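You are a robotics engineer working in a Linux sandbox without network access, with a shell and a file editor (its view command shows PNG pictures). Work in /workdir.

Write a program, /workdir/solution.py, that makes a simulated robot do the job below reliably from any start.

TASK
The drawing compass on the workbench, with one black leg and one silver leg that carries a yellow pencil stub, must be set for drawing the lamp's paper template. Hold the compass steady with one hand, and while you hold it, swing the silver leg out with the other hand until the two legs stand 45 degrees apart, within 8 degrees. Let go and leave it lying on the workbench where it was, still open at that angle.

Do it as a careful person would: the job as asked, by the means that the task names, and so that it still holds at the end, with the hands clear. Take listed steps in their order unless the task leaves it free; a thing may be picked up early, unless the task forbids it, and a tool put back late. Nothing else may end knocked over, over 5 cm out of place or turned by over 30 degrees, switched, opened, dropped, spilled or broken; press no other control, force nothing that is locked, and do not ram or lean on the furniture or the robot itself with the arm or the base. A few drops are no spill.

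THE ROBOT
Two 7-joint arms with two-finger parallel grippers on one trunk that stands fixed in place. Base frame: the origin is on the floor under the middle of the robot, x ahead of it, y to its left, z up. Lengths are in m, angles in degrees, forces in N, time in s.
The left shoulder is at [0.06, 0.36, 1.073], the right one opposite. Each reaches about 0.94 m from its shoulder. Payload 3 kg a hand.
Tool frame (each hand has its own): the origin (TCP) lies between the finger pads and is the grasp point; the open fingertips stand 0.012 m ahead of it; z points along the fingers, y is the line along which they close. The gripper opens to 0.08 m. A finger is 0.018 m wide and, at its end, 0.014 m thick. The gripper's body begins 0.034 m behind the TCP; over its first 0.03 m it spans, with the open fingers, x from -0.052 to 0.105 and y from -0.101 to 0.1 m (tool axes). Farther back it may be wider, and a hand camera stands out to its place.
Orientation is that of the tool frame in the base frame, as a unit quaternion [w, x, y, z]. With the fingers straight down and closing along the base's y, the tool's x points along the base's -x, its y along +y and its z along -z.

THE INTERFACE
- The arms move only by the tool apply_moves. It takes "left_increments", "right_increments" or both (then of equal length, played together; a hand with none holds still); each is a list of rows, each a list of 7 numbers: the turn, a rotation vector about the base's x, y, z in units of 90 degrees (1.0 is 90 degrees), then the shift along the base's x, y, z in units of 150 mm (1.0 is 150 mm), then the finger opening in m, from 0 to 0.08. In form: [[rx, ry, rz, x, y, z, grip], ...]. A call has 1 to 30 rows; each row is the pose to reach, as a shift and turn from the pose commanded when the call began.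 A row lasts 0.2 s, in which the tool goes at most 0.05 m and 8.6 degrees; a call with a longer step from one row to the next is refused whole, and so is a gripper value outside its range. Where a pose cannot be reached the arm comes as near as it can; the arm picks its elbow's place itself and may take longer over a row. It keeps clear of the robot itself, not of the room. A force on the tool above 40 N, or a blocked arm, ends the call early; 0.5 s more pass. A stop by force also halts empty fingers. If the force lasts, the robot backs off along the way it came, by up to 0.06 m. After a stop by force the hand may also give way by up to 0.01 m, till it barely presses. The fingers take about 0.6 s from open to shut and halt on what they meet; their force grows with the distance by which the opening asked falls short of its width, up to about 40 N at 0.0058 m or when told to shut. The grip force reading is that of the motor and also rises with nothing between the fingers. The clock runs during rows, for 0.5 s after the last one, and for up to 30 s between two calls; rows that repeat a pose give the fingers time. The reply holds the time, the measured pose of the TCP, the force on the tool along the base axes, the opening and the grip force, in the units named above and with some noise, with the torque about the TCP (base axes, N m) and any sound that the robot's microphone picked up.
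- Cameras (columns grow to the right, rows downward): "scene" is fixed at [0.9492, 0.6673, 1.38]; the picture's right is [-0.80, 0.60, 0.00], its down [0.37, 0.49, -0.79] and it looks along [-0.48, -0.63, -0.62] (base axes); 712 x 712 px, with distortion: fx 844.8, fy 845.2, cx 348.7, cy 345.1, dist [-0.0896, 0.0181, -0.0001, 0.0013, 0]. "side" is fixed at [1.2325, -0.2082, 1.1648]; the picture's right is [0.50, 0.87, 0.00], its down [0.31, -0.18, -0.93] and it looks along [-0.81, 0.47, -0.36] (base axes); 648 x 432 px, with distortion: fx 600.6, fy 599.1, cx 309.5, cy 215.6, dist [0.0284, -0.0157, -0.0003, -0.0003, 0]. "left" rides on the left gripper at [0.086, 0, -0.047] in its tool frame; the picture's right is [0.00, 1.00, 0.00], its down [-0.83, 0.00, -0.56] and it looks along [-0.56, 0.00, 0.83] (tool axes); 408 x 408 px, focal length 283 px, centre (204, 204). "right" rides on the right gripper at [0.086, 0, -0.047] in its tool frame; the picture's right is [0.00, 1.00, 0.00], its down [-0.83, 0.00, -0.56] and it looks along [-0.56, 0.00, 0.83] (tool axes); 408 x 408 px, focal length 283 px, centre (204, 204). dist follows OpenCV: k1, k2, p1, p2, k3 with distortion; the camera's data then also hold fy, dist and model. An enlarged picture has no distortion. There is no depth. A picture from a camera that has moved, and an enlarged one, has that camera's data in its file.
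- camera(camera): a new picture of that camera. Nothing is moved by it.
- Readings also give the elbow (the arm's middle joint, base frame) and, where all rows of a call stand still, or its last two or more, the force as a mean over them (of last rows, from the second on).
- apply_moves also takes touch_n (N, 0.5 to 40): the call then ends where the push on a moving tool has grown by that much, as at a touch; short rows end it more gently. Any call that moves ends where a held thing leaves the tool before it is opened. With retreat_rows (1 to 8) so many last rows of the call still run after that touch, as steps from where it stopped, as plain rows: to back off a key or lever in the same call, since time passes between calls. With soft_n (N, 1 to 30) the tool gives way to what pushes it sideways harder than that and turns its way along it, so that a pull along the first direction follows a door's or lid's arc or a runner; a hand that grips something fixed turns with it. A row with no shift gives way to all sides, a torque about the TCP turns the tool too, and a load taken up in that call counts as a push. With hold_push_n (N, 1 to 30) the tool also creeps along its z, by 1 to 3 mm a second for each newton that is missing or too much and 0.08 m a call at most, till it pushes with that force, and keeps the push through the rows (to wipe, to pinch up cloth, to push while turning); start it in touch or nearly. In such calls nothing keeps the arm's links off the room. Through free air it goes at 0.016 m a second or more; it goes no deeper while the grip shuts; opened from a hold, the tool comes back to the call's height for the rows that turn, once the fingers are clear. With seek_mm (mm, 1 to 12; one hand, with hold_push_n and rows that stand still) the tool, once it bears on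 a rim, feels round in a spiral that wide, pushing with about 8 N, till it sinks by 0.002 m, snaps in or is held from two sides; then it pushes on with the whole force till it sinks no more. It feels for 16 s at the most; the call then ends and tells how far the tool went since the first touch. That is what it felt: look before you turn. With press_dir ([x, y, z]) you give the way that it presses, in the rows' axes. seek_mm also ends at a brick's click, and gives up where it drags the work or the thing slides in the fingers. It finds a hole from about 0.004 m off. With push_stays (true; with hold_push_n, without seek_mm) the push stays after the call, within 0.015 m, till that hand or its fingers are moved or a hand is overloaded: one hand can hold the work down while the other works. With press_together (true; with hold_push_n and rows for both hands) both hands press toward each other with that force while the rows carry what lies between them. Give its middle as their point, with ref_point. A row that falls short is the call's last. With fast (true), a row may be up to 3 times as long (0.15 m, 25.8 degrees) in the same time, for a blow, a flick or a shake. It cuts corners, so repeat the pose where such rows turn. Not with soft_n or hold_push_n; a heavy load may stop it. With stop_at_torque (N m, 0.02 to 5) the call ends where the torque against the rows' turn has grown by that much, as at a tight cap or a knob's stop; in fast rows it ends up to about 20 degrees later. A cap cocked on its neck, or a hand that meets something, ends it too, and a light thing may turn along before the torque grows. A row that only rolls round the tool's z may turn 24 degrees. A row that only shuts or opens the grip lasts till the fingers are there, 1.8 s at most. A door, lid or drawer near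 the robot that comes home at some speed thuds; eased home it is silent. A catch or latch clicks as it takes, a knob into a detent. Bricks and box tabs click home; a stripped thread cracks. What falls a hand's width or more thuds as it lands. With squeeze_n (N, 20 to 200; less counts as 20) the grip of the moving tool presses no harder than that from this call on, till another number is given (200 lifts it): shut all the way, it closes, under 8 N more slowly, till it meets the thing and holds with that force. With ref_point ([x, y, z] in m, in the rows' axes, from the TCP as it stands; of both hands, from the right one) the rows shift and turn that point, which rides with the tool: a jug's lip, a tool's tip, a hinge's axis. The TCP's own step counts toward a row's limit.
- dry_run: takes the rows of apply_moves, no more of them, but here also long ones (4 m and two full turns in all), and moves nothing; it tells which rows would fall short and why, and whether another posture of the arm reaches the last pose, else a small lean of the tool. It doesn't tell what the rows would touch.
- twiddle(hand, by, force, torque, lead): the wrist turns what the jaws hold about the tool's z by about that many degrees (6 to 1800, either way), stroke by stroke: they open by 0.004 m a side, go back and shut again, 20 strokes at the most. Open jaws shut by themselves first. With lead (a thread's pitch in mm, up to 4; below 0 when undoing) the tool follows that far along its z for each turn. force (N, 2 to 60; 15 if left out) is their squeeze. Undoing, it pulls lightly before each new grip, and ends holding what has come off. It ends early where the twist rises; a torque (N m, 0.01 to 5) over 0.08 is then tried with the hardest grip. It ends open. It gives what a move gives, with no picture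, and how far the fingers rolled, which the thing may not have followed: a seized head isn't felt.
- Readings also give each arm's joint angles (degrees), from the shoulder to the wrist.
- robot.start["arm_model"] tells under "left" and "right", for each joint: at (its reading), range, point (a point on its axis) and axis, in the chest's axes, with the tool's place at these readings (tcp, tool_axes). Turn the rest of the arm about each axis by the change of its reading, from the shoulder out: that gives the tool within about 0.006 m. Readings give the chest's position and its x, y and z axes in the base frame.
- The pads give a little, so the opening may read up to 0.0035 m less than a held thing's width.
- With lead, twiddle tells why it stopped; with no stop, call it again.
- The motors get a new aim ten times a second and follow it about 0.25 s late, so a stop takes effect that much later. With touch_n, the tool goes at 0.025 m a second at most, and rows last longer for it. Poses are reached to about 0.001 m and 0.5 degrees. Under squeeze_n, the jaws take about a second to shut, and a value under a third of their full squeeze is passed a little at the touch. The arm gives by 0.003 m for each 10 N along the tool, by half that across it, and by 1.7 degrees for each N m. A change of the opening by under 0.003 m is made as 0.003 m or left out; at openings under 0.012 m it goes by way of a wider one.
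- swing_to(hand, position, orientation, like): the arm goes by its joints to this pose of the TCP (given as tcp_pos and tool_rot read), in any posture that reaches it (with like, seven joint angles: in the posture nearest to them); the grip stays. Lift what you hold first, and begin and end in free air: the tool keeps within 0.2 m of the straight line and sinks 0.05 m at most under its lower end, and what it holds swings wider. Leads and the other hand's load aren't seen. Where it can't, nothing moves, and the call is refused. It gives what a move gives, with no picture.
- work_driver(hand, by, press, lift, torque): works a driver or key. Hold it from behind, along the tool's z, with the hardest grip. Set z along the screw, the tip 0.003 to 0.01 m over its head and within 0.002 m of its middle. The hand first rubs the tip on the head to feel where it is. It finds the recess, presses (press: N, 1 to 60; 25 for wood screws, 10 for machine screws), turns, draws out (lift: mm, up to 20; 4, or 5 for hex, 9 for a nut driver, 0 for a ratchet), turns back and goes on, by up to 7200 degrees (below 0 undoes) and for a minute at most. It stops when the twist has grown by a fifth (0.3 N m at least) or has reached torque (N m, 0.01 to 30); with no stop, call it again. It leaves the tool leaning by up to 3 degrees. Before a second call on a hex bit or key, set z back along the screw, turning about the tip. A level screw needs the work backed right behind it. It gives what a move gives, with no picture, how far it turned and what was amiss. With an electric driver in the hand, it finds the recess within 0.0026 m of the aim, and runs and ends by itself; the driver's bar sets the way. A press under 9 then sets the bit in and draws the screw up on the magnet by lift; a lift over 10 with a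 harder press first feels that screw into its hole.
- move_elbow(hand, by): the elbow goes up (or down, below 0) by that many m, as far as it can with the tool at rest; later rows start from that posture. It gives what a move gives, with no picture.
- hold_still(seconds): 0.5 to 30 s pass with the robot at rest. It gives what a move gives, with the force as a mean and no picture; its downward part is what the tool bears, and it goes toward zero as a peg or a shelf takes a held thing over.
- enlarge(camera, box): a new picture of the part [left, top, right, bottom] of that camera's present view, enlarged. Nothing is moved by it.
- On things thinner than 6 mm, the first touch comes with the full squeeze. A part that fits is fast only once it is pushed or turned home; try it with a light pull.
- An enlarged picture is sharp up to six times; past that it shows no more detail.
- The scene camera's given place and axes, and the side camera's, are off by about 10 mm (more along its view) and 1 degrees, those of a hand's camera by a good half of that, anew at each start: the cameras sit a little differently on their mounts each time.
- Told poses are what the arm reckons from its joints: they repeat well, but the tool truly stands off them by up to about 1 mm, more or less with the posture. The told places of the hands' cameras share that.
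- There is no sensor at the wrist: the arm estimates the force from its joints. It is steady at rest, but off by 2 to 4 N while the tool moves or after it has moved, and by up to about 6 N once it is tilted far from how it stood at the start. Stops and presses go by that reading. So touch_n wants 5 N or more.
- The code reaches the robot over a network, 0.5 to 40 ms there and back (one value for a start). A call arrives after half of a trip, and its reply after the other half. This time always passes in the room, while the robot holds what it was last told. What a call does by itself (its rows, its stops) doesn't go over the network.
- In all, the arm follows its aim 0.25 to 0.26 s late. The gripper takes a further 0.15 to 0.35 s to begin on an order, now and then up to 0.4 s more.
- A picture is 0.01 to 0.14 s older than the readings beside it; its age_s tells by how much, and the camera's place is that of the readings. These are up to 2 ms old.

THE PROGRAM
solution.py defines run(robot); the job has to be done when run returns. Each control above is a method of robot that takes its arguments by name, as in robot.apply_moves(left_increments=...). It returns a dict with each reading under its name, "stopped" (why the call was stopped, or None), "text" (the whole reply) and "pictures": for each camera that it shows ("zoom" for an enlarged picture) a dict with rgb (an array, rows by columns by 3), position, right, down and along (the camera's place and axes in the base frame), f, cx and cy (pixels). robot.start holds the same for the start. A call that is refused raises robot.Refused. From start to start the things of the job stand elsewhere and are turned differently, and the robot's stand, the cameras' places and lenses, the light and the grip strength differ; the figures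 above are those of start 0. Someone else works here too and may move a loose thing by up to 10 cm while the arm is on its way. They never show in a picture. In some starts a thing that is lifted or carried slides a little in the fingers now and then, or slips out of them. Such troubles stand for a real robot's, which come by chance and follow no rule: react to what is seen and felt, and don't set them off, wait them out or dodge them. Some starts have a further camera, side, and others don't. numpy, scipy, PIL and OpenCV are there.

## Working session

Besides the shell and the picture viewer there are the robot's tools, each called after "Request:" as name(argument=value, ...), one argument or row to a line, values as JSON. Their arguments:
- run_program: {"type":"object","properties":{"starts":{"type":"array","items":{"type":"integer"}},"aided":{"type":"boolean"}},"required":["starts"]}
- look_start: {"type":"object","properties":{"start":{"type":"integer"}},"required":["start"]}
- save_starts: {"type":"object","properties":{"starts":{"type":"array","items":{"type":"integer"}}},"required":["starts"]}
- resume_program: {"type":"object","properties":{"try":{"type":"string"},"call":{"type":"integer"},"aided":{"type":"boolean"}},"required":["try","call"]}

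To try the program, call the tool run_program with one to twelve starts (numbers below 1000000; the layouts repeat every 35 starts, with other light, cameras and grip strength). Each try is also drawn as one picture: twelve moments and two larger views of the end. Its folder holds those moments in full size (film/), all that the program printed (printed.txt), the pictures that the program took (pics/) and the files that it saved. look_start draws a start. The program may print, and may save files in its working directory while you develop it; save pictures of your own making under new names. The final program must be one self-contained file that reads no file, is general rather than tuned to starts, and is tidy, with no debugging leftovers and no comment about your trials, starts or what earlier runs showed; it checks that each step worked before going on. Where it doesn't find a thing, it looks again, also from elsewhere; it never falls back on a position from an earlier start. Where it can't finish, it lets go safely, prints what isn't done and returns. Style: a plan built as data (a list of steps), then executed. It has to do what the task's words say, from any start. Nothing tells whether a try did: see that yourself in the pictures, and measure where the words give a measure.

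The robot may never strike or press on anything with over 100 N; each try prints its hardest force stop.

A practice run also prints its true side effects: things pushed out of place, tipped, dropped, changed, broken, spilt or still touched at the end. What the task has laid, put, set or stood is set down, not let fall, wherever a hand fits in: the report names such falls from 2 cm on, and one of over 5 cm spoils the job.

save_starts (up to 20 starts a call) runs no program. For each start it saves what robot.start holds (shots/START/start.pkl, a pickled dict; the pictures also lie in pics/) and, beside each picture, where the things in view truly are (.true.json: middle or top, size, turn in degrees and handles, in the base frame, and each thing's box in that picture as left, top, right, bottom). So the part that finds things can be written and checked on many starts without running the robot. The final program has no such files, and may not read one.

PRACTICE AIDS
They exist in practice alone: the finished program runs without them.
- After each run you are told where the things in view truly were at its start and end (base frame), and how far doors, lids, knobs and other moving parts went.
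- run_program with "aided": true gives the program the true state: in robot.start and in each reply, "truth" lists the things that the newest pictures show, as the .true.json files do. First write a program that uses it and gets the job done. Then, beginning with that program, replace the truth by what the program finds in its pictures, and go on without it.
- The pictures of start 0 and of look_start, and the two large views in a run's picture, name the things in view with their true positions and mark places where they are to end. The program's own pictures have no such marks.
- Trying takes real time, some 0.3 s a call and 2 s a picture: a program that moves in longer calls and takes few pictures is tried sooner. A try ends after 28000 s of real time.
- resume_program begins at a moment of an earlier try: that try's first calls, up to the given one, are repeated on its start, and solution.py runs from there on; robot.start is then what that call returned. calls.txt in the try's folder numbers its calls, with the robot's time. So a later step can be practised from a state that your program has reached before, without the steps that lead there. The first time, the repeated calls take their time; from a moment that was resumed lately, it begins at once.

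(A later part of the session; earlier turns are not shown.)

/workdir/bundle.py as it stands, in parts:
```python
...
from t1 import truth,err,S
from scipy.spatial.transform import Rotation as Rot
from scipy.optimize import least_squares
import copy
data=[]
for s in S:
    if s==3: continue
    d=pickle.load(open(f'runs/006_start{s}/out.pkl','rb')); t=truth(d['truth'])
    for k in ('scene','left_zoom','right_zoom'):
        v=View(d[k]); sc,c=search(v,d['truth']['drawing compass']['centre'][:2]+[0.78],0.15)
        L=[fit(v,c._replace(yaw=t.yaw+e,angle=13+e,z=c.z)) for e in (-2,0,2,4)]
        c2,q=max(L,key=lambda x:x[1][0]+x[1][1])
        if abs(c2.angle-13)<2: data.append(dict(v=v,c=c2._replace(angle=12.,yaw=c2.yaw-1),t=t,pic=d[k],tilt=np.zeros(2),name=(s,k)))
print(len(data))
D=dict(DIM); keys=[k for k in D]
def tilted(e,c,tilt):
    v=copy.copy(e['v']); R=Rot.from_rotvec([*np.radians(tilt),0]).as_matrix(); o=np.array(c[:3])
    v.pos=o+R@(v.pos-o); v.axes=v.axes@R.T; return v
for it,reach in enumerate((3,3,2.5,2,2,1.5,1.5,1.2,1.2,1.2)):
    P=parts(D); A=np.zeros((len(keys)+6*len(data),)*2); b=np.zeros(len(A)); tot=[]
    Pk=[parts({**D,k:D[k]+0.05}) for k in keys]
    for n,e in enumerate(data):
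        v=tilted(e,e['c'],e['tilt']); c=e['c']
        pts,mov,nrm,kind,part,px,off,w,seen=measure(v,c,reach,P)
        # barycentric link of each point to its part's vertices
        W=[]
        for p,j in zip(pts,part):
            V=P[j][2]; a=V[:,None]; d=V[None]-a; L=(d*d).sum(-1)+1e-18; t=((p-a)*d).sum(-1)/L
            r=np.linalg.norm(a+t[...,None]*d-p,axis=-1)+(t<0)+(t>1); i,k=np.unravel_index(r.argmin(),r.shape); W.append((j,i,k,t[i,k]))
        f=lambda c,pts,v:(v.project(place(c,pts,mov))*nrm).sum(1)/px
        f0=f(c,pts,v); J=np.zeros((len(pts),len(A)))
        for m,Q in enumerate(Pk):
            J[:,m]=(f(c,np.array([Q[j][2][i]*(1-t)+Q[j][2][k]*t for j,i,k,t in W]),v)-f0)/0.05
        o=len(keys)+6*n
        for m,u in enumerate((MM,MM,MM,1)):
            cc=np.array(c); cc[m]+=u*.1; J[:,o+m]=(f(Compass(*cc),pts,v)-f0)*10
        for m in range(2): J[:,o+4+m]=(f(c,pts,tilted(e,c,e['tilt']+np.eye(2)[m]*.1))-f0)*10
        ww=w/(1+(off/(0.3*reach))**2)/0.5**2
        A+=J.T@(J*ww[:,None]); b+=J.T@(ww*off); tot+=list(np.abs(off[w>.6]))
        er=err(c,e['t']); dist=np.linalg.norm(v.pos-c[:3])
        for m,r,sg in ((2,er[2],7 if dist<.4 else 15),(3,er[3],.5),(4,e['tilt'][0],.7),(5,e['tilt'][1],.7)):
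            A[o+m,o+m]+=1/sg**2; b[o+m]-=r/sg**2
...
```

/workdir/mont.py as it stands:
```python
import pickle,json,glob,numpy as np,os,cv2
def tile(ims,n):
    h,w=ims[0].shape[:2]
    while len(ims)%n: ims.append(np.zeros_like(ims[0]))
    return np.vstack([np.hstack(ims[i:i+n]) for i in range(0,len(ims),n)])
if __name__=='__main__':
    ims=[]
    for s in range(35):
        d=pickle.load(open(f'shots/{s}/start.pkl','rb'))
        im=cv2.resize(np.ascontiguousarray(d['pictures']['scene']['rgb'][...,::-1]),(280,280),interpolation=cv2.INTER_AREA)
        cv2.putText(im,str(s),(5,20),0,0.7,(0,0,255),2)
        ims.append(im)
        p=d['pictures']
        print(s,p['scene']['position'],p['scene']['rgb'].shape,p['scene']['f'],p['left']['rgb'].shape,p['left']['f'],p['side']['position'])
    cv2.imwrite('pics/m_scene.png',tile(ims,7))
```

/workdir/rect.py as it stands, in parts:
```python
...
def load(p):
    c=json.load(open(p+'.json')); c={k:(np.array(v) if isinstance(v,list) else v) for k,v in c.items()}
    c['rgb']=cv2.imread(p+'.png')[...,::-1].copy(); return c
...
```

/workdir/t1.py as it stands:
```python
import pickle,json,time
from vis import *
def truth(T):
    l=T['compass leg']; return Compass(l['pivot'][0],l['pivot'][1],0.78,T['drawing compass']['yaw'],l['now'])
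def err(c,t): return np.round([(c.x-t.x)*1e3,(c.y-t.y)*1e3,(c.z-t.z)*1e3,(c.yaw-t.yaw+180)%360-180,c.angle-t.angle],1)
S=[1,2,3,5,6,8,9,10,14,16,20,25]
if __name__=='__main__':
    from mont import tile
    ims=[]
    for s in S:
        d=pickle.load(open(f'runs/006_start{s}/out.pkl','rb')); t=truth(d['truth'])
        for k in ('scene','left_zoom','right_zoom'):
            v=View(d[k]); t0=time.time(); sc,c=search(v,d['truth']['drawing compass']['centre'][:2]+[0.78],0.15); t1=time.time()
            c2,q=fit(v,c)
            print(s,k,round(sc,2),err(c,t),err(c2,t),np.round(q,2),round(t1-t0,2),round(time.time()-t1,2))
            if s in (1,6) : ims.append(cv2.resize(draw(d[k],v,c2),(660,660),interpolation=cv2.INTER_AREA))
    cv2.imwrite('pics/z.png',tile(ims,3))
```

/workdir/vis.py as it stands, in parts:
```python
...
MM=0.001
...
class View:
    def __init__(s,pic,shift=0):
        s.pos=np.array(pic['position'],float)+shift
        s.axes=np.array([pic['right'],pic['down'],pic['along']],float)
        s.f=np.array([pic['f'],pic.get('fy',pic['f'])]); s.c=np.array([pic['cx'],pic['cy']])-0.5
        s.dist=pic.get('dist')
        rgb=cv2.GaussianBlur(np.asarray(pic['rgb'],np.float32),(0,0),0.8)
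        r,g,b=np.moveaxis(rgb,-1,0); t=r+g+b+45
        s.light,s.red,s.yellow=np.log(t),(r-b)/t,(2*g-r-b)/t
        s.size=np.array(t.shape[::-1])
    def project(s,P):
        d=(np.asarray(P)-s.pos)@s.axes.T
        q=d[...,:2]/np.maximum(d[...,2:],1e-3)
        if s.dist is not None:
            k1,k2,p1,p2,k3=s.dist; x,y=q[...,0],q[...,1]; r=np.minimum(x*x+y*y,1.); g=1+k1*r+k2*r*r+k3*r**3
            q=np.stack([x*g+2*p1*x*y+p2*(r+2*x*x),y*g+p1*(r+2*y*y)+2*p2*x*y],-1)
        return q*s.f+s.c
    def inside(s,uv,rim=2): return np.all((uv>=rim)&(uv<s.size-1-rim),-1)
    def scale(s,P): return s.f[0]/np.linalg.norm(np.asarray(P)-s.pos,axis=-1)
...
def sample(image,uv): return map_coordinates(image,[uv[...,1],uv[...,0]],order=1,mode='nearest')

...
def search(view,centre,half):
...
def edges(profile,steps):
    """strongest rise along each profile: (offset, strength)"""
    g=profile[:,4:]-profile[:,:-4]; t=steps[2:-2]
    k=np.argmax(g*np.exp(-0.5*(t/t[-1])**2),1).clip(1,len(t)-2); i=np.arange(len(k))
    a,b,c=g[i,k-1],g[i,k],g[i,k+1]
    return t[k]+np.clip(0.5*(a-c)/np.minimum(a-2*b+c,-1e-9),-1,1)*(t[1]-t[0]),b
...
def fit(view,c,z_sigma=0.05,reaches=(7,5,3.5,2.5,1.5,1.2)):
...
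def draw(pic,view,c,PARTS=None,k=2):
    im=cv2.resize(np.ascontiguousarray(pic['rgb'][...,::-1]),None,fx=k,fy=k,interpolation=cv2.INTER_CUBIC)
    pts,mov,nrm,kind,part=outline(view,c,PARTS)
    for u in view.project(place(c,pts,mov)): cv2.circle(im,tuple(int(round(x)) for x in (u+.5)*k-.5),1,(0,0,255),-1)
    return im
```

View /workdir/pics/z.png

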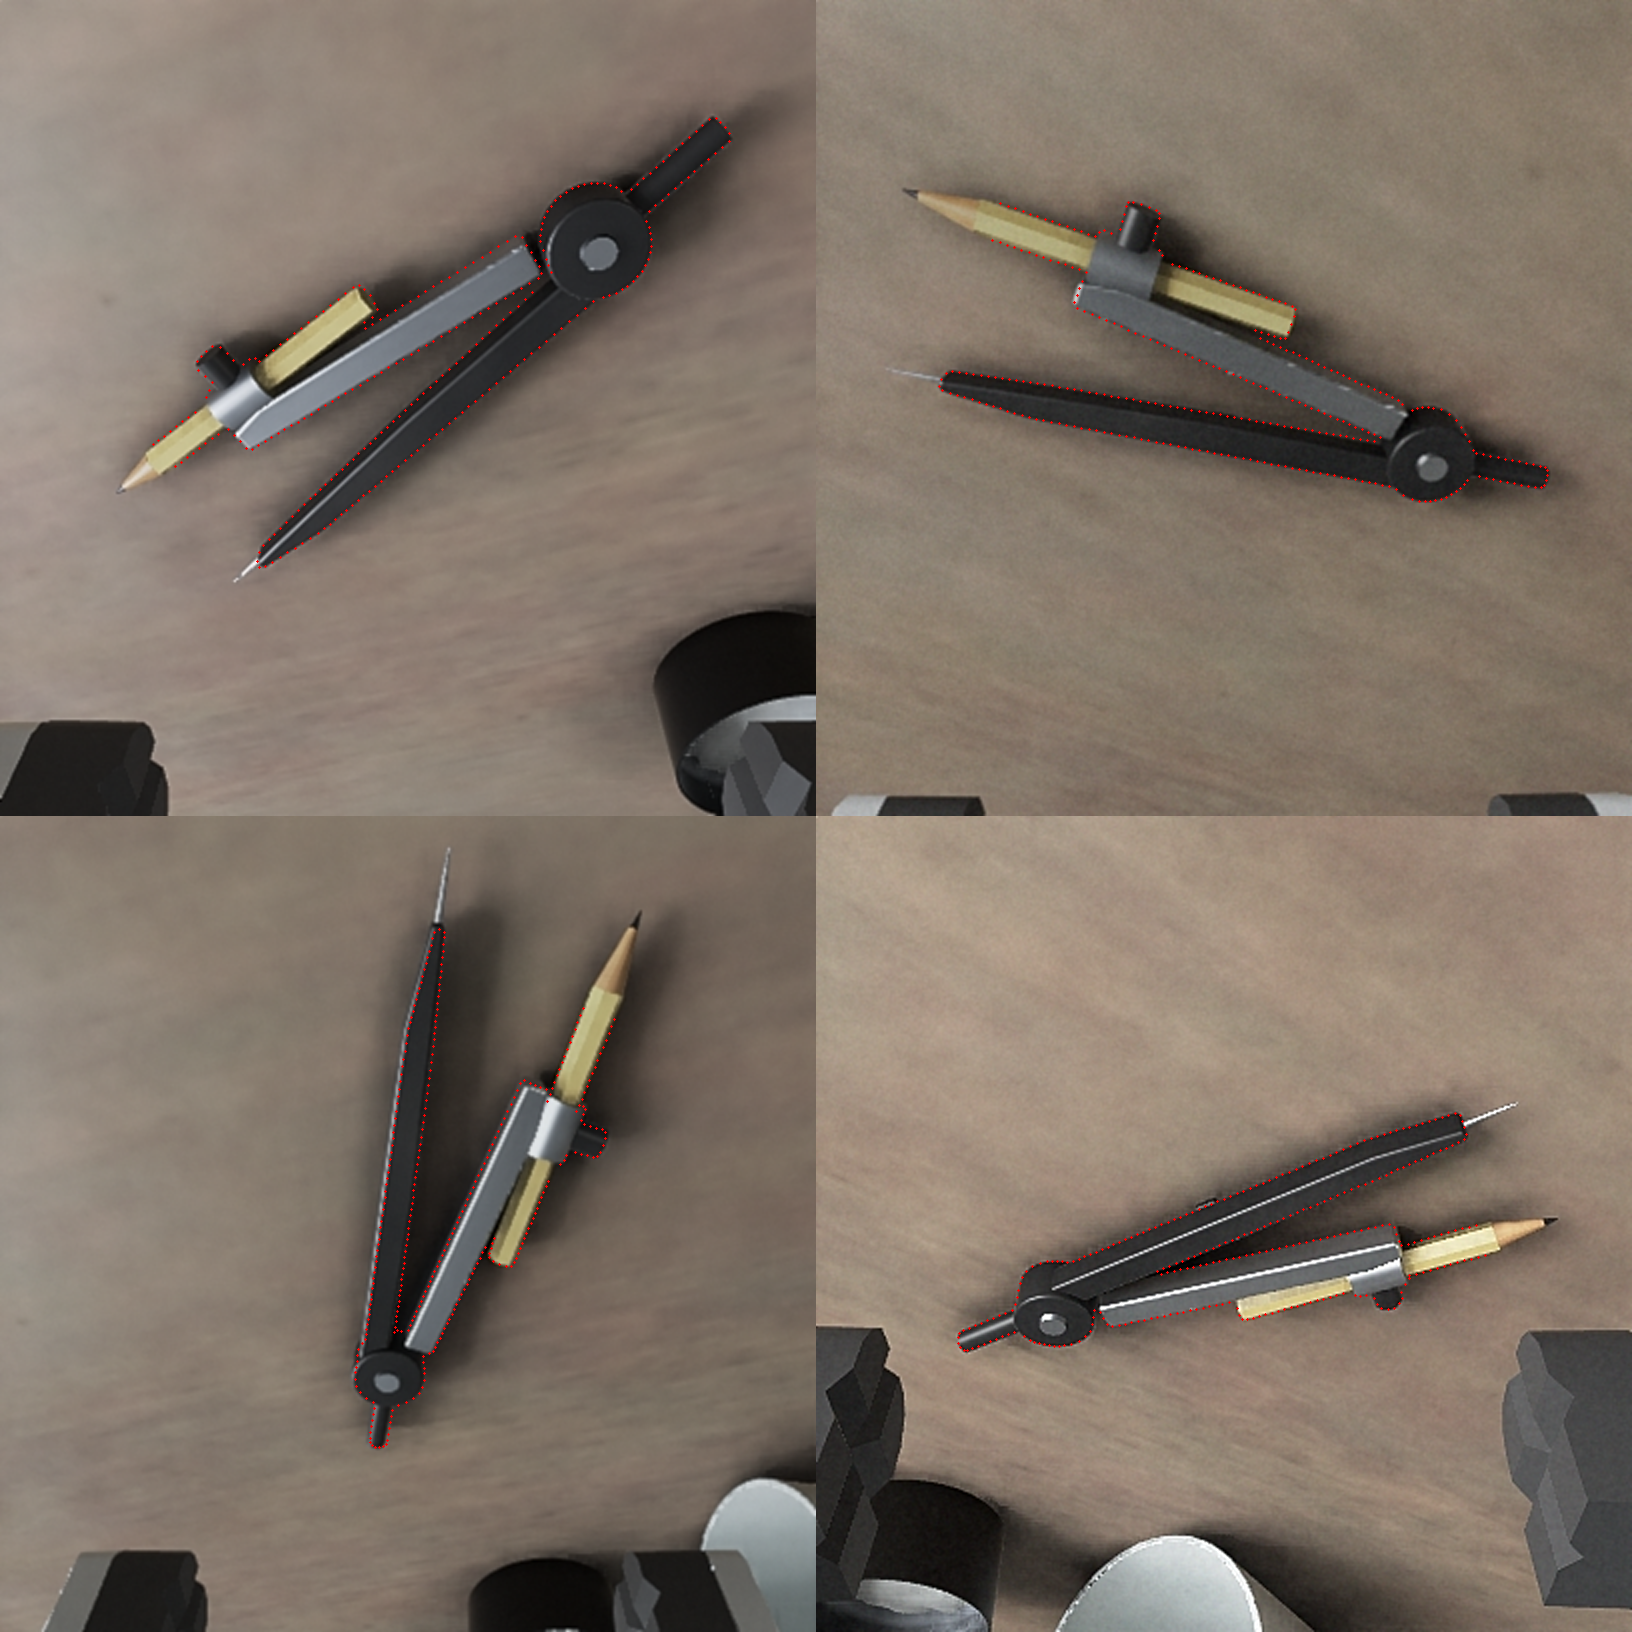

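```bash
cd /workdir; python3 - <<'E'
import re
s=open('vis.py').read()
s=re.sub(r"DIM=dict\(.*?kx=87\)","DIM={'hr': 10.6, 'hh': 11.6, 'sl': -31.6, 'sr': 2.9, 'b0': 0.5, 'b1': 8.8, 'b2': 2.7, 'b3': 8.8, 'b4': 3.9, 'b5': 5.8, 'bx': 98.6, 'be': 120.6, 'z0': 2.7, 'z1': 9.9, 's0': 12.5, 's1': 93.8, 'si': -1, 'so': -9.0, 'si2': -1.2, 'so2': -9.8, 'p0': 47.7, 'p1': 115.2, 'pa': -16.4, 'pb': -10.4, 'pr': 3.9, 'c0': 79.4, 'c1': 93.3, 'cr': 5.8, 'kl': 12.8, 'kr': 3.6, 'kx': 85.8}",s,flags=re.S)
s+='''
from scipy.spatial.transform import Rotation as Rot
def q2m(q): return Rot.from_quat([*q[1:],q[0]]).as_matrix()
def fit_best(view,c,z_sigma=0.05):
    L=[fit(view,c._replace(yaw=c.yaw+e,angle=c.angle+e),z_sigma) for e in (0,-4,4,-8,8,13)]
    return max(L,key=lambda x:x[1][0]+x[1][1])
# pad outline: x, y beyond the opening, z, and the outward direction
PAD=[(8.4,y,11.6,(0,0,1)) for y in (1.5,3,4.5,6,7.5)]+[(-9,y,-6,(0,0,-1)) for y in (1.5,3,4.5)]\\
   +[(x,0,12,(0,-1,0)) for x in (6,4.5,-4.5,-6)]+[(-9,0,z,(0,-1,0)) for z in (9,7.5,-2,-4)]
def pad_points(width,PAD=PAD):
    P=np.array([(x,s*(y+width/MM/2),z) for s in (-1,1) for x,y,z,_ in PAD])*MM
    N=np.array([(-s,0) if n[1] else (0,-n[2]) for s in (-1,1) for *_,n in PAD],float)
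    return P,N
def calibrate(view,p,R,width,PAD=PAD):
    P,N=pad_points(width,PAD); P=P@R.T+p
    a=np.arange(-16,16.1,1.)*MM
    grid=np.stack(np.meshgrid(a,a,a*1.25),-1).reshape(-1,3)@view.axes
    px=view.scale(P.mean(0))*MM
    uv=view.project(P-grid[:,None])
    dark=np.minimum(sample(view.light,uv+N*px*0.9)-sample(view.light,uv-N*px*0.9),0.5)*view.inside(uv)
    shift=grid[dark.mean(1).argmax()]
    for reach in (1.5,1,0.8):
        uv=view.project(P-shift); steps=np.arange(-reach-0.4,reach+0.41,0.2)
        off,w=edges(sample(np.exp(view.light/2),uv[:,None]+steps[None,:,None]*N[:,None]*px),steps)
        w=np.clip(w/2,0,1)*view.inside(uv,4)
        J=np.stack([((view.project(P-shift-e*MM)-uv)*N).sum(1)/px for e in np.eye(3)],1)
        step=np.zeros(3)
        for _ in range(5):
            ww=w/(1+((off-J@step)/0.3)**2)
            step=np.linalg.solve(J.T@(J*ww[:,None])+1e-3*np.eye(3),J.T@(ww*off))
        shift=shift+step*MM
    res=off-J@step
    return R.T@shift,np.mean((np.abs(res)<0.4)&(w>0.5)),res,w
'''
open('vis.py','w').write(s)
E
cat > t2.py <<'E'
import pickle,json,time
from vis import *
from t1 import truth,err,S
from mont import tile
ims=[];RES=[];E=[]
for s in S:
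    d=pickle.load(open(f'runs/006_start{s}/out.pkl','rb')); t=truth(d['truth']); st=pickle.load(open(f'shots/{s}/start.pkl','rb'))
    for h in ('left','right'):
        r=d[h+'_read']; p=np.array(r[h+'_tcp_pos']); R=q2m(r[h+'_tool_rot'])
        t0=time.time(); v=View(d[h]); sh,q,res,w=calibrate(v,p,R,r[h+'_gripper_width']); t1=time.time()-t0
        RES.append(np.where(w>.5,res,np.nan))
        s2,q2,*_=calibrate(View(st['pictures'][h]),np.array(st[h+'_tcp_pos']),q2m(st[h+'_tool_rot']),0.08)
        x=''
        if h=='right':
            r=d['fread']; s3,q3,*_=calibrate(View(d['fzoom']),np.array(r[h+'_tcp_pos']),q2m(r[h+'_tool_rot']),r[h+'_gripper_width']); x=(s3*1e3).round(1),round(q3,2)
        im=cv2.resize(np.ascontiguousarray(d[h]['rgb'][...,::-1]),None,fx=2,fy=2)
        P,N=pad_points(d[h+'_read'][h+'_gripper_width'])
        for u in v.project(P@R.T+p-R@sh): cv2.circle(im,tuple(int(round(x)) for x in (u+.5)*2-.5),2,(0,0,255),-1)
        ims.append(im[520:])
        v=View(d[h+'_zoom'],R@sh); sc,c=search(v,d['truth']['drawing compass']['centre'][:2]+[0.78],0.12); c,qq=fit_best(v,c)
        e=err(c,t); E.append([*(R.T@e[:3]),*e[3:]])
        print(s,h,(sh*1e3).round(1),round(q,2),'|',(s2*1e3).round(1),round(q2,2),'|',*x,'| err',np.round(E[-1],1),np.round(qq,2),round(t1,2))
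print(np.nanmedian(RES,0).reshape(2,-1).round(2)); print(np.median(E,0),np.std(E,0))
cv2.imwrite('pics/z.png',tile(ims[:8],2))
E
python3 t2.py
```

```text
1 left [-8.8 -1.3  8.3] 0.47 | [-9.4 -0.8  8.2] 0.47 | | err [ 7.   1.4 -3.5  0.2  0.1] [0.94 1.   1.  ] 0.24
1 right [ 0.5 -0.8  4.5] 0.53 | [-7.3 -3.8  9.9] 0.31 | [-6.3 -3.   9.5] 0.53 | err [ 9.7  4.8 -4.1  0.8 -0.2] [0.98 1.   1.  ] 0.18
2 left [-5.3  6.  12.4] 0.47 | [-3.9  6.9 11.2] 0.44 | | err [-0.3 -1.6 -0.2  0.1  0.1] [0.91 1.   1.  ] 0.23
2 right [1.5 1.  5.2] 0.59 | [-5.2 -1.4  9.4] 0.47 | [ 0.9 -0.4  5.6] 0.62 | err [ 7.1  2.5 -4.6  0.2  0.2] [0.97 1.   1.  ] 0.16
3 left [-1.5 -0.7 -7.4] 0.56 | [-1.5 -1.1 -7.5] 0.5 | | err [ 0.5 -0.1  1.8 -0.8  0.7] [0.96 0.84 1.  ] 0.16
3 right [-2.5 -2.9  1. ] 0.53 | [-6.9 -4.7  0.5] 0.41 | [ 5.1 -1.9 -4.6] 0.69 | err [ 2.4 -1.9  0.6  0.5  0.3] [0.95 0.85 1.  ] 0.16
5 left [-0.5  4.1 -7.2] 0.47 | [-0.3  3.3 -7.1] 0.44 | | err [ 1.5  2.2 -0.7  1.4  1.8] [0.66 0.9  1.  ] 0.16
5 right [ 3.2 -4.2  4.1] 0.56 | [10.8 -1.  -1.3] 0.53 | [ 3.6 -3.8  4.1] 0.69 | err [2.3 0.3 0.  0.2 0. ] [0.98 1.   1.  ] 0.16
6 left [ 10.4   2.1 -11.9] 0.66 | [ 2.  -0.7 -5.1] 0.59 | | err [11.   3.8 -4.6  0.1  0.1] [0.71 0.86 1.  ] 0.17
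6 right [-4.1  2.9  4.8] 0.62 | [-3.3  2.1  4.3] 0.53 | [-5.4  2.8  5.8] 0.5 | err [ 2.9  0.5 -0.1 -0.7  0.3] [0.83 0.98 1.  ] 0.17
8 left [-3.8  1.3 -0.7] 0.47 | [-3.   0.6 -0.7] 0.47 | | err [1.9 0.7 1.5 0.1 0.2] [0.92 0.98 1.  ] 0.17
8 right [13.   4.5 -9.7] 0.53 | [ 9.3  3.3 -7.3] 0.44 | [ 1.7  0.5 -1.7] 0.72 | err [11.1  3.9 -4.6  1.4  0.1] [0.96 1.   1.  ] 0.15
9 left [1.4 5.  2. ] 0.53 | [1.1 5.7 1.1] 0.47 | | err [ 1.3 -2.  -2.3  2.   1.8] [0.58 0.96 1.  ] 0.15
9 right [-1.4  7.3  2. ] 0.5 | [-0.8  8.   1.3] 0.34 | [-0.9  7.3  1.6] 0.66 | err [ 1.6 -1.7  0.8  0.6 -0.1] [0.96 1.   1.  ] 0.2
10 left [ 0.6  1.5 -5.3] 0.59 | [-6.8 -1.1  0.8] 0.47 | | err [ 8.1  3.  -5.8  0.   0.5] [0.82 0.78 1.  ] 0.15
10 right [0.5 1.3 2.7] 0.56 | [-1.4  1.6  3.8] 0.5 | [-0.1  1.5  3.6] 0.62 | err [ 1.9  0.9 -0.4 -0.6  0.3] [0.91 1.   1.  ] 0.18
14 left [-4.1  0.5  8.3] 0.56 | [-3.6  1.   7.9] 0.53 | | err [ 0.7 -0.4  0.2 -0.5 -0.2] [0.77 0.87 1.  ] 0.17
14 right [-7.6  3.5 10.7] 0.53 | [-6.8  4.2 10.5] 0.44 | [-6.2  3.2  9.7] 0.53 | err [-0.2 -0.1 -0.1 -1.8 -1.4] [0.66 0.96 1.  ] 0.17
16 left [ 7.5 -5.7 -7.5] 0.59 | [ 17.9  -1.4 -15.3] 0.56 | | err [ 0.9  0.1  1.2 -0.   0.2] [0.82 0.5  1.  ] 0.17
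16 right [-4.6 -0.8  5.7] 0.56 | [-3.2 -0.4  5.1] 0.59 | [-4.3 -0.9  5.6] 0.62 | err [ 1.4 -0.7 -0.5 -0.3  0.2] [0.84 0.97 1.  ] 0.15
20 left [-2.4  5.5 -6.6] 0.5 | [  6.1   9.9 -14.5] 0.53 | | err [ 0.5 -2.5  2.8  0.2 -0.2] [0.94 0.98 1.  ] 0.16
20 right [ 8.5  0.2 -7.5] 0.53 | [ 8.   0.3 -7.2] 0.53 | [ 7.   0.3 -6.5] 0.72 | err [ 2.1 -0.5  0.7  0.3 -0. ] [0.73 0.95 1.  ] 0.16
25 left [-12.1  -9.1   6.2] 0.53 | [-10.5  -9.2   5.8] 0.5 | | err [-0.8  1.7  3.   0.2 -0.7] [0.46 0.93 1.  ] 0.22
25 right [ 0.5  1.6 -4.2] 0.56 | [-0.5  1.4 -2.9] 0.47 | [-1.2  1.3 -3.1] 0.66 | err [ 2.2  0.9 -0.7  0.1  0.3] [0.77 0.95 1.  ] 0.18
[[-0.01 -0.01  0.02  0.05  0.07 -0.06  0.02  0.04  0.47  0.37  0.2  -0.01
  -0.37 -0.41 -0.2  -0.06]
 [-0.06 -0.07 -0.04 -0.01  0.02 -0.59 -0.17 -0.47  0.4   0.39  0.2  -0.03
  -0.21 -0.19 -0.46 -0.17]]
[ 1.91068768  0.43959489 -0.15483486  0.15        0.15      ] [3.55671638 1.9386445  2.4338631  0.76375125 0.63091644]
```

View /workdir/pics/z.png

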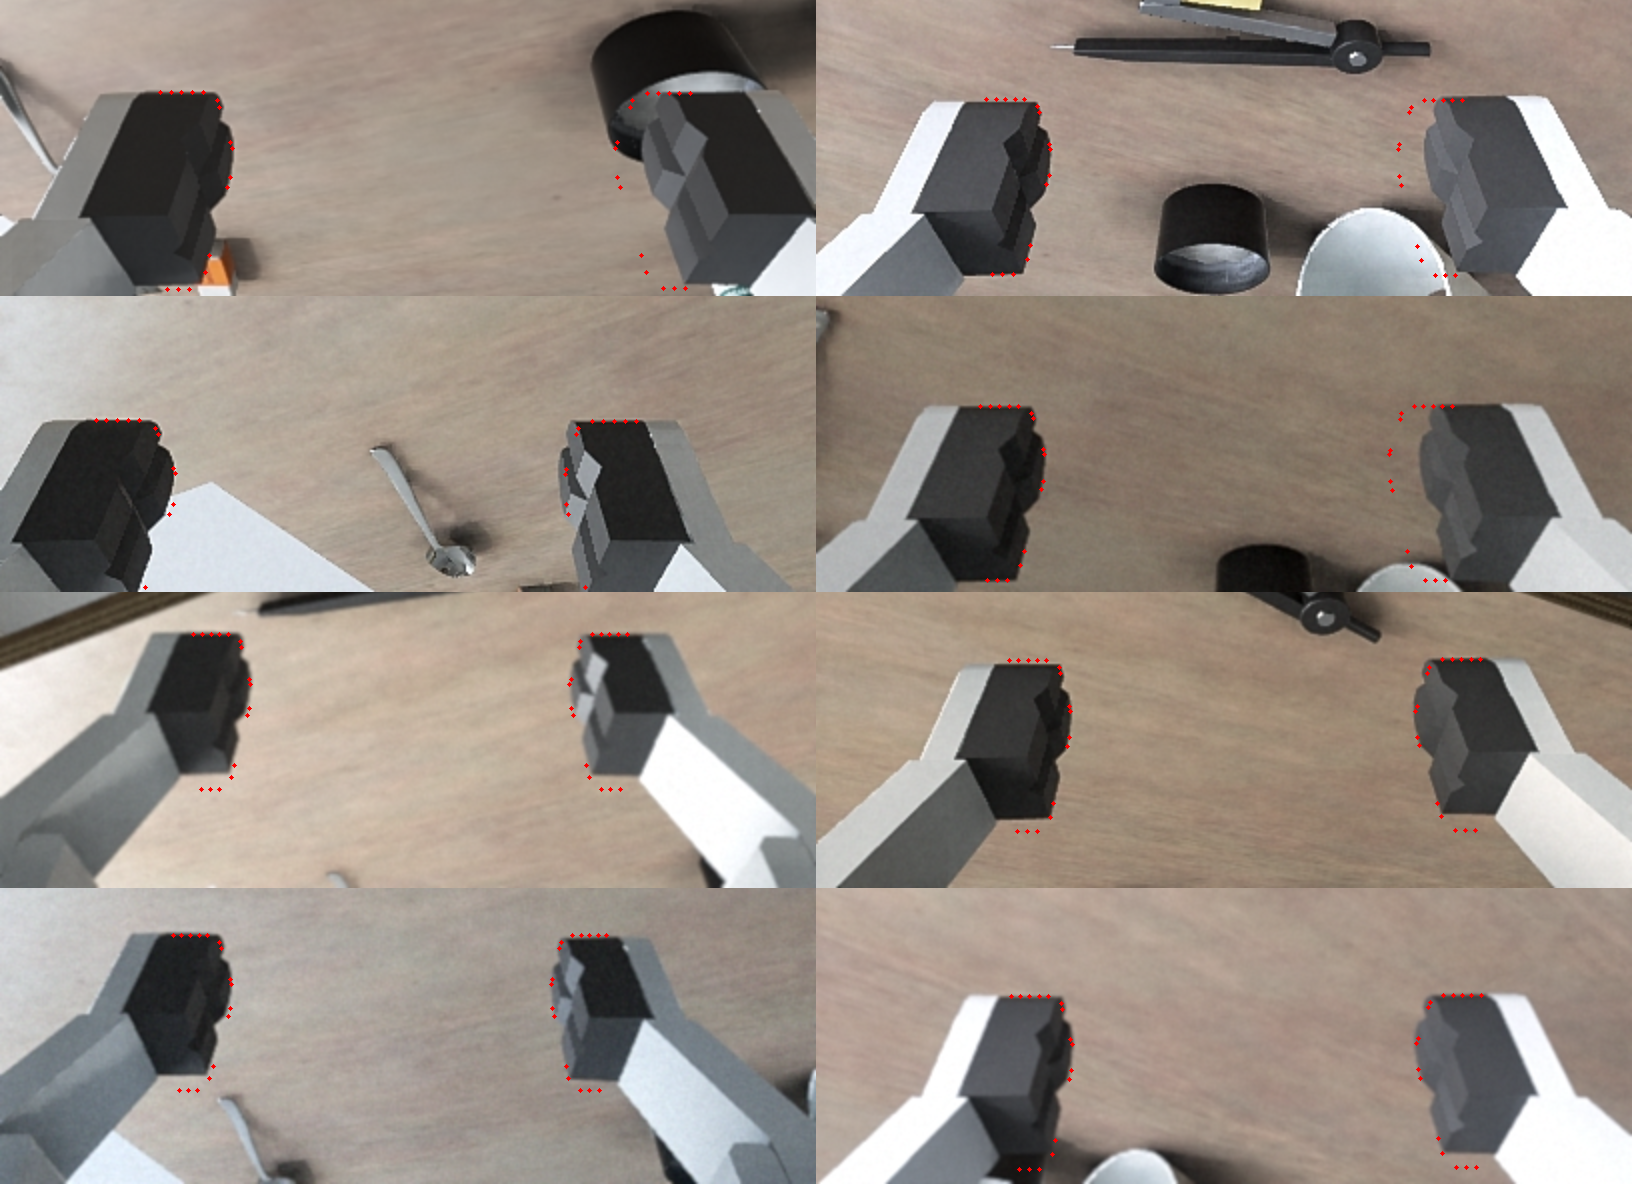

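```bash
cd /workdir; python3 - <<'E'
s=open('vis.py').read()
s=s[:s.index('# pad outline')]
s=s.replace("def __init__(s,pic,shift=0):","def __init__(s,pic):").replace("np.array(pic['position'],float)+shift","np.array(pic['position'],float)")
s+='''
import copy
PAD=np.array([(8.4,y,11.6,0,-1) for y in (2,3.5,5,6.5,8)]+[(-9,y,-3.8,0,1) for y in (2,3.5,5)]
   +[(x,y,12,-1,0) for x,y in ((6,.4),(4.5,.4),(3,.3),(-3,.2),(-4.5,.2),(-6,0))]+[(-9,y,z,-1,0) for y,z in ((-.3,9.5),(-.3,8),(-.2,0),(-.1,-2))])
def pad_points(width):
    half=PAD[:,:3]*MM+[0,width/2,0]
    return np.vstack([half,half*[1,-1,1]]),np.vstack([PAD[:,3:],PAD[:,3:]*[-1,1]])
def remount(view,p,R,m):
    v=copy.copy(view); Q=Rot.from_rotvec(view.axes[2]*np.radians(m[3])).as_matrix()
    v.pos=view.pos+R@m[:3]*MM; v.axes=view.axes@Q.T
    return v
class Mount:
    def __init__(s):
        a=np.arange(-18,18.1,1.)
        s.grid=np.stack(np.meshgrid(a,a,a),-1).reshape(-1,3); s.votes=np.zeros(len(s.grid)); s.shots=[]
    def add(s,view,p,R,width):
        P,N=pad_points(width); P=P@R.T+p
        px=view.scale(P.mean(0))*MM
        uv=view.project(P-(s.grid@R.T*MM)[:,None])
        rise=sample(view.light,uv+N*px)-sample(view.light,uv-N*px)
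        s.votes+=(np.clip(rise,-.3,.3)*view.inside(uv)).mean(1)
        s.shots.append((view,p,R,P,N,px))
        m=np.array([*s.grid[s.votes.argmax()],0])
        for reach in (1.6,1.2,0.8):
            rows=[]
            for view,p,R,P,N,px in s.shots:
                uv=remount(view,p,R,m).project(P); steps=np.arange(-reach-0.4,reach+0.41,0.2)
                off,w=edges(np.exp(sample(view.light,uv[:,None]+steps[None,:,None]*N[:,None]*px)/2),steps)
                J=np.stack([((remount(view,p,R,m+e).project(P)-uv)*N).sum(1)/px for e in np.eye(4)],1)
                rows.append((J,off,np.clip(w/1.5,0,1)*view.inside(uv,4)))
            J,off,w=(np.concatenate(x) for x in zip(*rows))
            step=np.zeros(4)
            for _ in range(5):
                ww=w/(1+((off-J@step)/(0.3*reach))**2)
                step=np.linalg.solve(J.T@(J*ww[:,None])+np.diag([1e-3]*3+[.1]),J.T@(ww*off))
            m=m+step
        s.m=m; s.res=np.where(w>.5,off-J@step,np.nan); s.q=np.mean(np.abs(s.res)<.4)
'''
open('vis.py','w').write(s)
E
cat > t2.py <<'E'
import pickle,json,time,vis
from vis import *
from t1 import truth,err,S
from mont import tile
ims=[];RES=[];E=[]
for s in S:
    d=pickle.load(open(f'runs/006_start{s}/out.pkl','rb')); t=truth(d['truth']); st=pickle.load(open(f'shots/{s}/start.pkl','rb'))
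    for h in ('left','right'):
        M=Mount(); M.add(View(st['pictures'][h]),np.array(st[h+'_tcp_pos']),q2m(st[h+'_tool_rot']),0.08); m0=M.m
        r=d[h+'_read']; p=np.array(r[h+'_tcp_pos']); R=q2m(r[h+'_tool_rot'])
        t0=time.time(); v=View(d[h]); M.add(v,p,R,r[h+'_gripper_width']); t1=time.time()-t0
        m1=M.m
        RES+=list(M.res.reshape(4,-1))
        x=''
        if h=='right':
            M2=Mount();r=d['fread']; M2.add(View(d['fzoom']),np.array(r[h+'_tcp_pos']),q2m(r[h+'_tool_rot']),r[h+'_gripper_width']); x=M2.m.round(1),round(M2.q,2)
        im=cv2.resize(np.ascontiguousarray(d[h]['rgb'][...,::-1]),None,fx=2,fy=2)
        P,N=pad_points(d[h+'_read'][h+'_gripper_width'])
        for u in remount(v,p,R,m1).project(P@R.T+p): cv2.circle(im,tuple(int(round(x)) for x in (u+.5)*2-.5),2,(0,0,255),-1)
        ims.append(im[520:])
        v=remount(View(d[h+'_zoom']),p,R,m1); sc,c=search(v,d['truth']['drawing compass']['centre'][:2]+[0.78],0.12); c,qq=fit_best(v,c)
        e=err(c,t); E.append([*(R.T@e[:3]),*e[3:]])
        print(s,h,m0.round(1),m1.round(1),round(M.q,2),'|',*x,'| err',np.round(E[-1],1),np.round(qq,2),round(t1,2))
print(np.nanmedian(RES,0).round(2)); print(np.median(E,0),np.std(E,0))
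cv2.imwrite('pics/z.png',tile(ims[:8],2))
E
python3 t2.py
```

```text
1 left [-13.8  -2.4  11.5   0.1] [-14.3  -3.6  12.    0.1] 0.51 | | err [ 1.5 -0.8  0.3  0.1  0.1] [0.94 1.   1.  ] 0.29
1 right [-6.3 -2.8  8.8  0.5] [-6.2 -2.9  8.9  0.5] 0.51 | [-6.  -2.7  9.2  0.5] 0.67 | err [ 2.5  2.1  0.1  0.1 -0.3] [0.98 1.   1.  ] 0.25
2 left [-3.5  7.  11.  -0.2] [-4.4  6.1 11.6 -0.1] 0.49 | | err [ 0.7 -1.6 -1.   0.3  0.1] [0.91 1.   1.  ] 0.24
2 right [-5.9 -1.6  9.9  0.1] [-5.3 -1.2  9.6  0.2] 0.53 | [-6.2 -1.6 10.4  0.1] 0.58 | err [ 0.1  0.3 -0.1 -0.   0.2] [0.97 1.   1.  ] 0.24
3 left [-1.2 -1.1 -7.8 -0.2] [-1.  -1.  -8.  -0.2] 0.65 | | err [ 1.3 -0.3  1.2 -0.5  0.7] [0.96 0.86 1.  ] 0.24
3 right [-1.9 -3.7  1.   0.5] [-1.8 -2.7  0.8  0.6] 0.5 | [-2.3 -2.8  1.1  0.6] 0.67 | err [ 2.7 -2.3  0.1 -0.2  0.2] [0.95 0.85 1.  ] 0.23
5 left [-0.1  3.1 -7.7 -0.6] [-0.4  3.2 -7.4 -0.6] 0.61 | | err [ 1.9  0.5 -1.   2.   1.8] [0.65 0.92 1.  ] 0.23
5 right [ 2.3 -4.8  4.3  0.1] [ 3.4 -4.4  3.8 -0.1] 0.51 | [ 2.8 -3.9  4.6  0. ] 0.75 | err [ 2.7  0.1 -0.3  0.3  0. ] [0.98 1.   1.  ] 0.3
6 left [ 3.  -0.9 -5.9 -0. ] [ 2.4 -1.3 -5.6 -0. ] 0.61 | | err [2.9 0.4 1.7 0.1 0.1] [0.71 0.86 1.  ] 0.26
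6 right [-4.1  2.5  4.9 -0.4] [-4.4  2.3  5.1 -0.4] 0.61 | [-4.4  2.5  5.  -0.1] 0.56 | err [ 2.5  0.5  0.  -0.2  0.2] [0.83 0.98 1.  ] 0.26
8 left [-2.6  0.4 -1.  -0.1] [-3.5  0.9 -0.8 -0.1] 0.43 | | err [2.2 0.4 1.4 0.2 0.2] [0.92 0.98 1.  ] 0.24
8 right [ 3.3  0.3 -2.4  0.6] [ 2.6  0.5 -2.1  0.5] 0.5 | [ 3.   0.9 -2.7  0.6] 0.75 | err [1.1 0.1 2.9 0.9 0.1] [0.95 1.   1.  ] 0.25
9 left [1.1 6.4 1.5 0.6] [2.  5.5 1.5 0.5] 0.36 | | err [ 1.7 -1.3 -2.5  1.6  1.8] [0.59 0.96 1.  ] 0.24
9 right [-0.7  8.1  1.5  0.5] [-0.6  7.9  1.4  0.4] 0.6 | [-0.9  7.6  1.6  0.5] 0.42 | err [ 1.8 -1.5  0.4  0.  -0. ] [0.96 1.   1.  ] 0.25
10 left [-6.1 -1.1  0.2 -0.1] [-6.1 -1.   0.2 -0.1] 0.58 | | err [ 1.3  0.4 -0.3  0.1  0.5] [0.82 0.78 1.  ] 0.25
10 right [-0.7  1.2  3.7 -0.7] [-0.3  0.7  3.5 -0.7] 0.61 | [-0.8  0.9  3.9 -0.6] 0.69 | err [ 2.   0.6 -0.   0.2  0.2] [0.91 1.   1.  ] 0.28
14 left [-4.6 -0.1  8.6  0.1] [-4.5 -0.2  8.5  0. ] 0.65 | | err [ 0.4 -1.   0.4 -0.6 -0.2] [0.77 0.87 1.  ] 0.25
14 right [-6.9  3.9 10.6 -0.2] [-7.6  3.5 10.9 -0.2] 0.39 | [-7.2  2.7 10.4 -0.2] 0.53 | err [-0.3 -0.1  0.  -1.6 -1.4] [0.66 0.96 1.  ] 0.25
16 left [ 7.6 -6.  -7.5 -0.1] [ 7.7 -6.  -7.6 -0.2] 0.68 | | err [ 1.1 -0.2  1.   0.1  0.1] [0.83 0.48 1.  ] 0.25
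16 right [-3.2 -0.7  5.2  0.2] [-2.9 -0.5  4.9  0.2] 0.46 | [-4.6 -1.   5.8  0.1] 0.69 | err [ 2.9 -0.5 -1.3 -0.5  0.2] [0.85 0.97 1.  ] 0.25
20 left [-1.7  4.8 -7.7 -0.3] [-1.3  5.4 -7.9 -0.3] 0.57 | | err [ 1.7 -2.2  1.8  0.5 -0.1] [0.94 0.95 1.  ] 0.25
20 right [ 8.   0.  -7.3 -0. ] [ 8.3  0.1 -7.5  0. ] 0.67 | [ 8.1  0.2 -7.4  0. ] 0.75 | err [ 2.  -0.7  0.7  0.3 -0. ] [0.73 0.95 1.  ] 0.26
25 left [-10.6  -9.4   5.8  -0.1] [-10.6  -9.6   5.4  -0.4] 0.42 | | err [ 0.8  1.6  2.1  0.6 -0.7] [0.46 0.93 1.  ] 0.25
25 right [ 1.7  1.5 -4.7 -0.1] [ 0.8  1.2 -4.4 -0.2] 0.54 | [-0.   1.  -4.1 -0.2] 0.69 | err [ 2.5  0.6 -0.9  0.4  0.2] [0.77 0.95 1.  ] 0.24
[-0.06 -0.04 -0.    0.02  0.03 -0.05 -0.03  0.02  0.58  0.68  0.09  0.46
  0.24 -0.16 -0.77 -0.79 -0.71 -0.66]
[ 1.75353628 -0.02263239  0.09324352  0.1         0.1       ] [0.87628163 1.05515919 1.17754187 0.68632475 0.62826923]
```

```bash
cd /workdir; cat > t3.py <<'E'
import pickle,json,time,vis
from vis import *
from t1 import truth,err,S
from mont import tile
D=[]
for s in S:
    d=pickle.load(open(f'runs/006_start{s}/out.pkl','rb')); t=truth(d['truth']); st=pickle.load(open(f'shots/{s}/start.pkl','rb'))
    for h in ('left','right'):
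        rd=lambda r:(np.array(r[h+'_tcp_pos']),q2m(r[h+'_tool_rot']),r[h+'_gripper_width'])
        sh=[(View(st['pictures'][h]),*rd(st)),(View(d[h]),*rd(d[h+'_read']))]
        if h=='right': sh.append((View(d['fzoom']),*rd(d['fread'])))
        D.append(dict(s=s,h=h,sh=sh,z=View(d[h+'_zoom']),pic=d[h+'_zoom'],t=t,c=None))
ims=[]
for it in range(4):
    RES=[[],[],[]];E=[];Q=[]
    for e in D:
        M=Mount()
        for x in e['sh']: M.add(*x)
        for k,r in enumerate(M.res.reshape(len(e['sh']),2,-1)): RES[k]+=list(r)
        _,p,R,_=e['sh'][1]; v=remount(e['z'],p,R,M.m)
        if e['c'] is None: e['c']=search(v,[e['t'].x,e['t'].y,0.78],0.16)[1]
        c,qq=fit_best(v,e['c']); er=err(c,e['t']); E.append([*(R.T@er[:3]),*er[3:]]); Q.append(M.q)
        if it==0 and (e['s'],e['h']) in ((5,'left'),(9,'left'),(14,'right'),(25,'left')): ims.append(draw(e['pic'],v,c))
    res=np.nanmedian(sum(RES,[]),0); inner=vis.PAD[:,3]!=0
    by=[np.nanmedian(np.array(r)[:,inner]) for r in RES]
    print(np.round(by,2),np.median(E,0).round(2),np.std(E,0).round(2),np.mean(Q),np.min(Q))
    vis.PAD[inner,1]-=res[inner]
    vis.PAD[inner,1]-=(by[2]-by[0])*1.2
    vis.PAD[:5,2]+=np.median(res[:5])/0.56*.5; vis.PAD[5:8,2]-=np.median(res[5:8])/0.56*.5
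    vis.PAD[:,[0,2]]-=np.median(E,0)[[0,2]]
    print(vis.PAD[:,:3].round(2).tolist())
cv2.imwrite('pics/z.png',tile(ims,2))
E
python3 t3.py
```

```text
[ 0.01 -0.08 -0.03] [ 1.67 -0.12  0.2   0.1   0.1 ] [0.85 1.09 1.12 0.7  0.63] 0.5582561728395062 0.3611111111111111
[[6.73, 2.0, 11.4], [6.73, 3.5, 11.4], [6.73, 5.0, 11.4], [6.73, 6.5, 11.4], [6.73, 8.0, 11.4], [-10.67, 2.0, -3.99], [-10.67, 3.5, -3.99], [-10.67, 5.0, -3.99], [4.33, 0.01, 11.8], [2.83, -0.07, 11.8], [1.33, 0.26, 11.8], [-4.67, -0.22, 11.8], [-6.17, 0.02, 11.8], [-7.67, 0.13, 11.8], [-10.67, 0.42, 9.3], [-10.67, 0.46, 7.8], [-10.67, 0.44, -0.2], [-10.67, 0.51, -2.2]]
[0.02 0.01 0.11] [ 0.6   0.13 -0.55  0.1   0.1 ] [1.09 1.11 1.23 0.68 0.63] 0.7397762345679012 0.5092592592592593
[[6.14, 2.0, 11.99], [6.14, 3.5, 11.99], [6.14, 5.0, 11.99], [6.14, 6.5, 11.99], [6.14, 8.0, 11.99], [-11.26, 2.0, -3.5], [-11.26, 3.5, -3.5], [-11.26, 5.0, -3.5], [3.74, -0.53, 12.35], [2.24, -0.45, 12.35], [0.74, 0.07, 12.35], [-5.26, -0.34, 12.35], [-6.76, -0.19, 12.35], [-8.26, 0.03, 12.35], [-11.26, 0.47, 9.85], [-11.26, 0.43, 8.35], [-11.26, 0.45, 0.35], [-11.26, 0.48, -1.65]]
[-0.01 -0.02  0.05] [-0.23  0.08  0.2   0.1   0.1 ] [1.08 1.11 1.26 0.7  0.63] 0.7868441358024691 0.5740740740740741
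[[6.37, 2.0, 11.79], [6.37, 3.5, 11.79], [6.37, 5.0, 11.79], [6.37, 6.5, 11.79], [6.37, 8.0, 11.79], [-11.03, 2.0, -3.68], [-11.03, 3.5, -3.68], [-11.03, 5.0, -3.68], [3.97, -0.59, 12.15], [2.47, -0.48, 12.15], [0.97, 0.01, 12.15], [-5.03, -0.44, 12.15], [-6.53, -0.27, 12.15], [-8.03, -0.01, 12.15], [-11.03, 0.42, 9.65], [-11.03, 0.39, 8.15], [-11.03, 0.36, 0.15], [-11.03, 0.42, -1.85]]
[-0.   -0.02  0.02] [-0.17  0.13  0.15  0.1   0.1 ] [1.09 1.1  1.26 0.7  0.63] 0.7744984567901234 0.5370370370370371
[[6.54, 2.0, 11.64], [6.54, 3.5, 11.64], [6.54, 5.0, 11.64], [6.54, 6.5, 11.64], [6.54, 8.0, 11.64], [-10.86, 2.0, -3.8], [-10.86, 3.5, -3.8], [-10.86, 5.0, -3.8], [4.14, -0.61, 12.0], [2.64, -0.52, 12.0], [1.14, -0.01, 12.0], [-4.86, -0.46, 12.0], [-6.36, -0.28, 12.0], [-7.86, -0.04, 12.0], [-10.86, 0.39, 9.5], [-10.86, 0.37, 8.0], [-10.86, 0.37, 0.0], [-10.86, 0.39, -2.0]]
```

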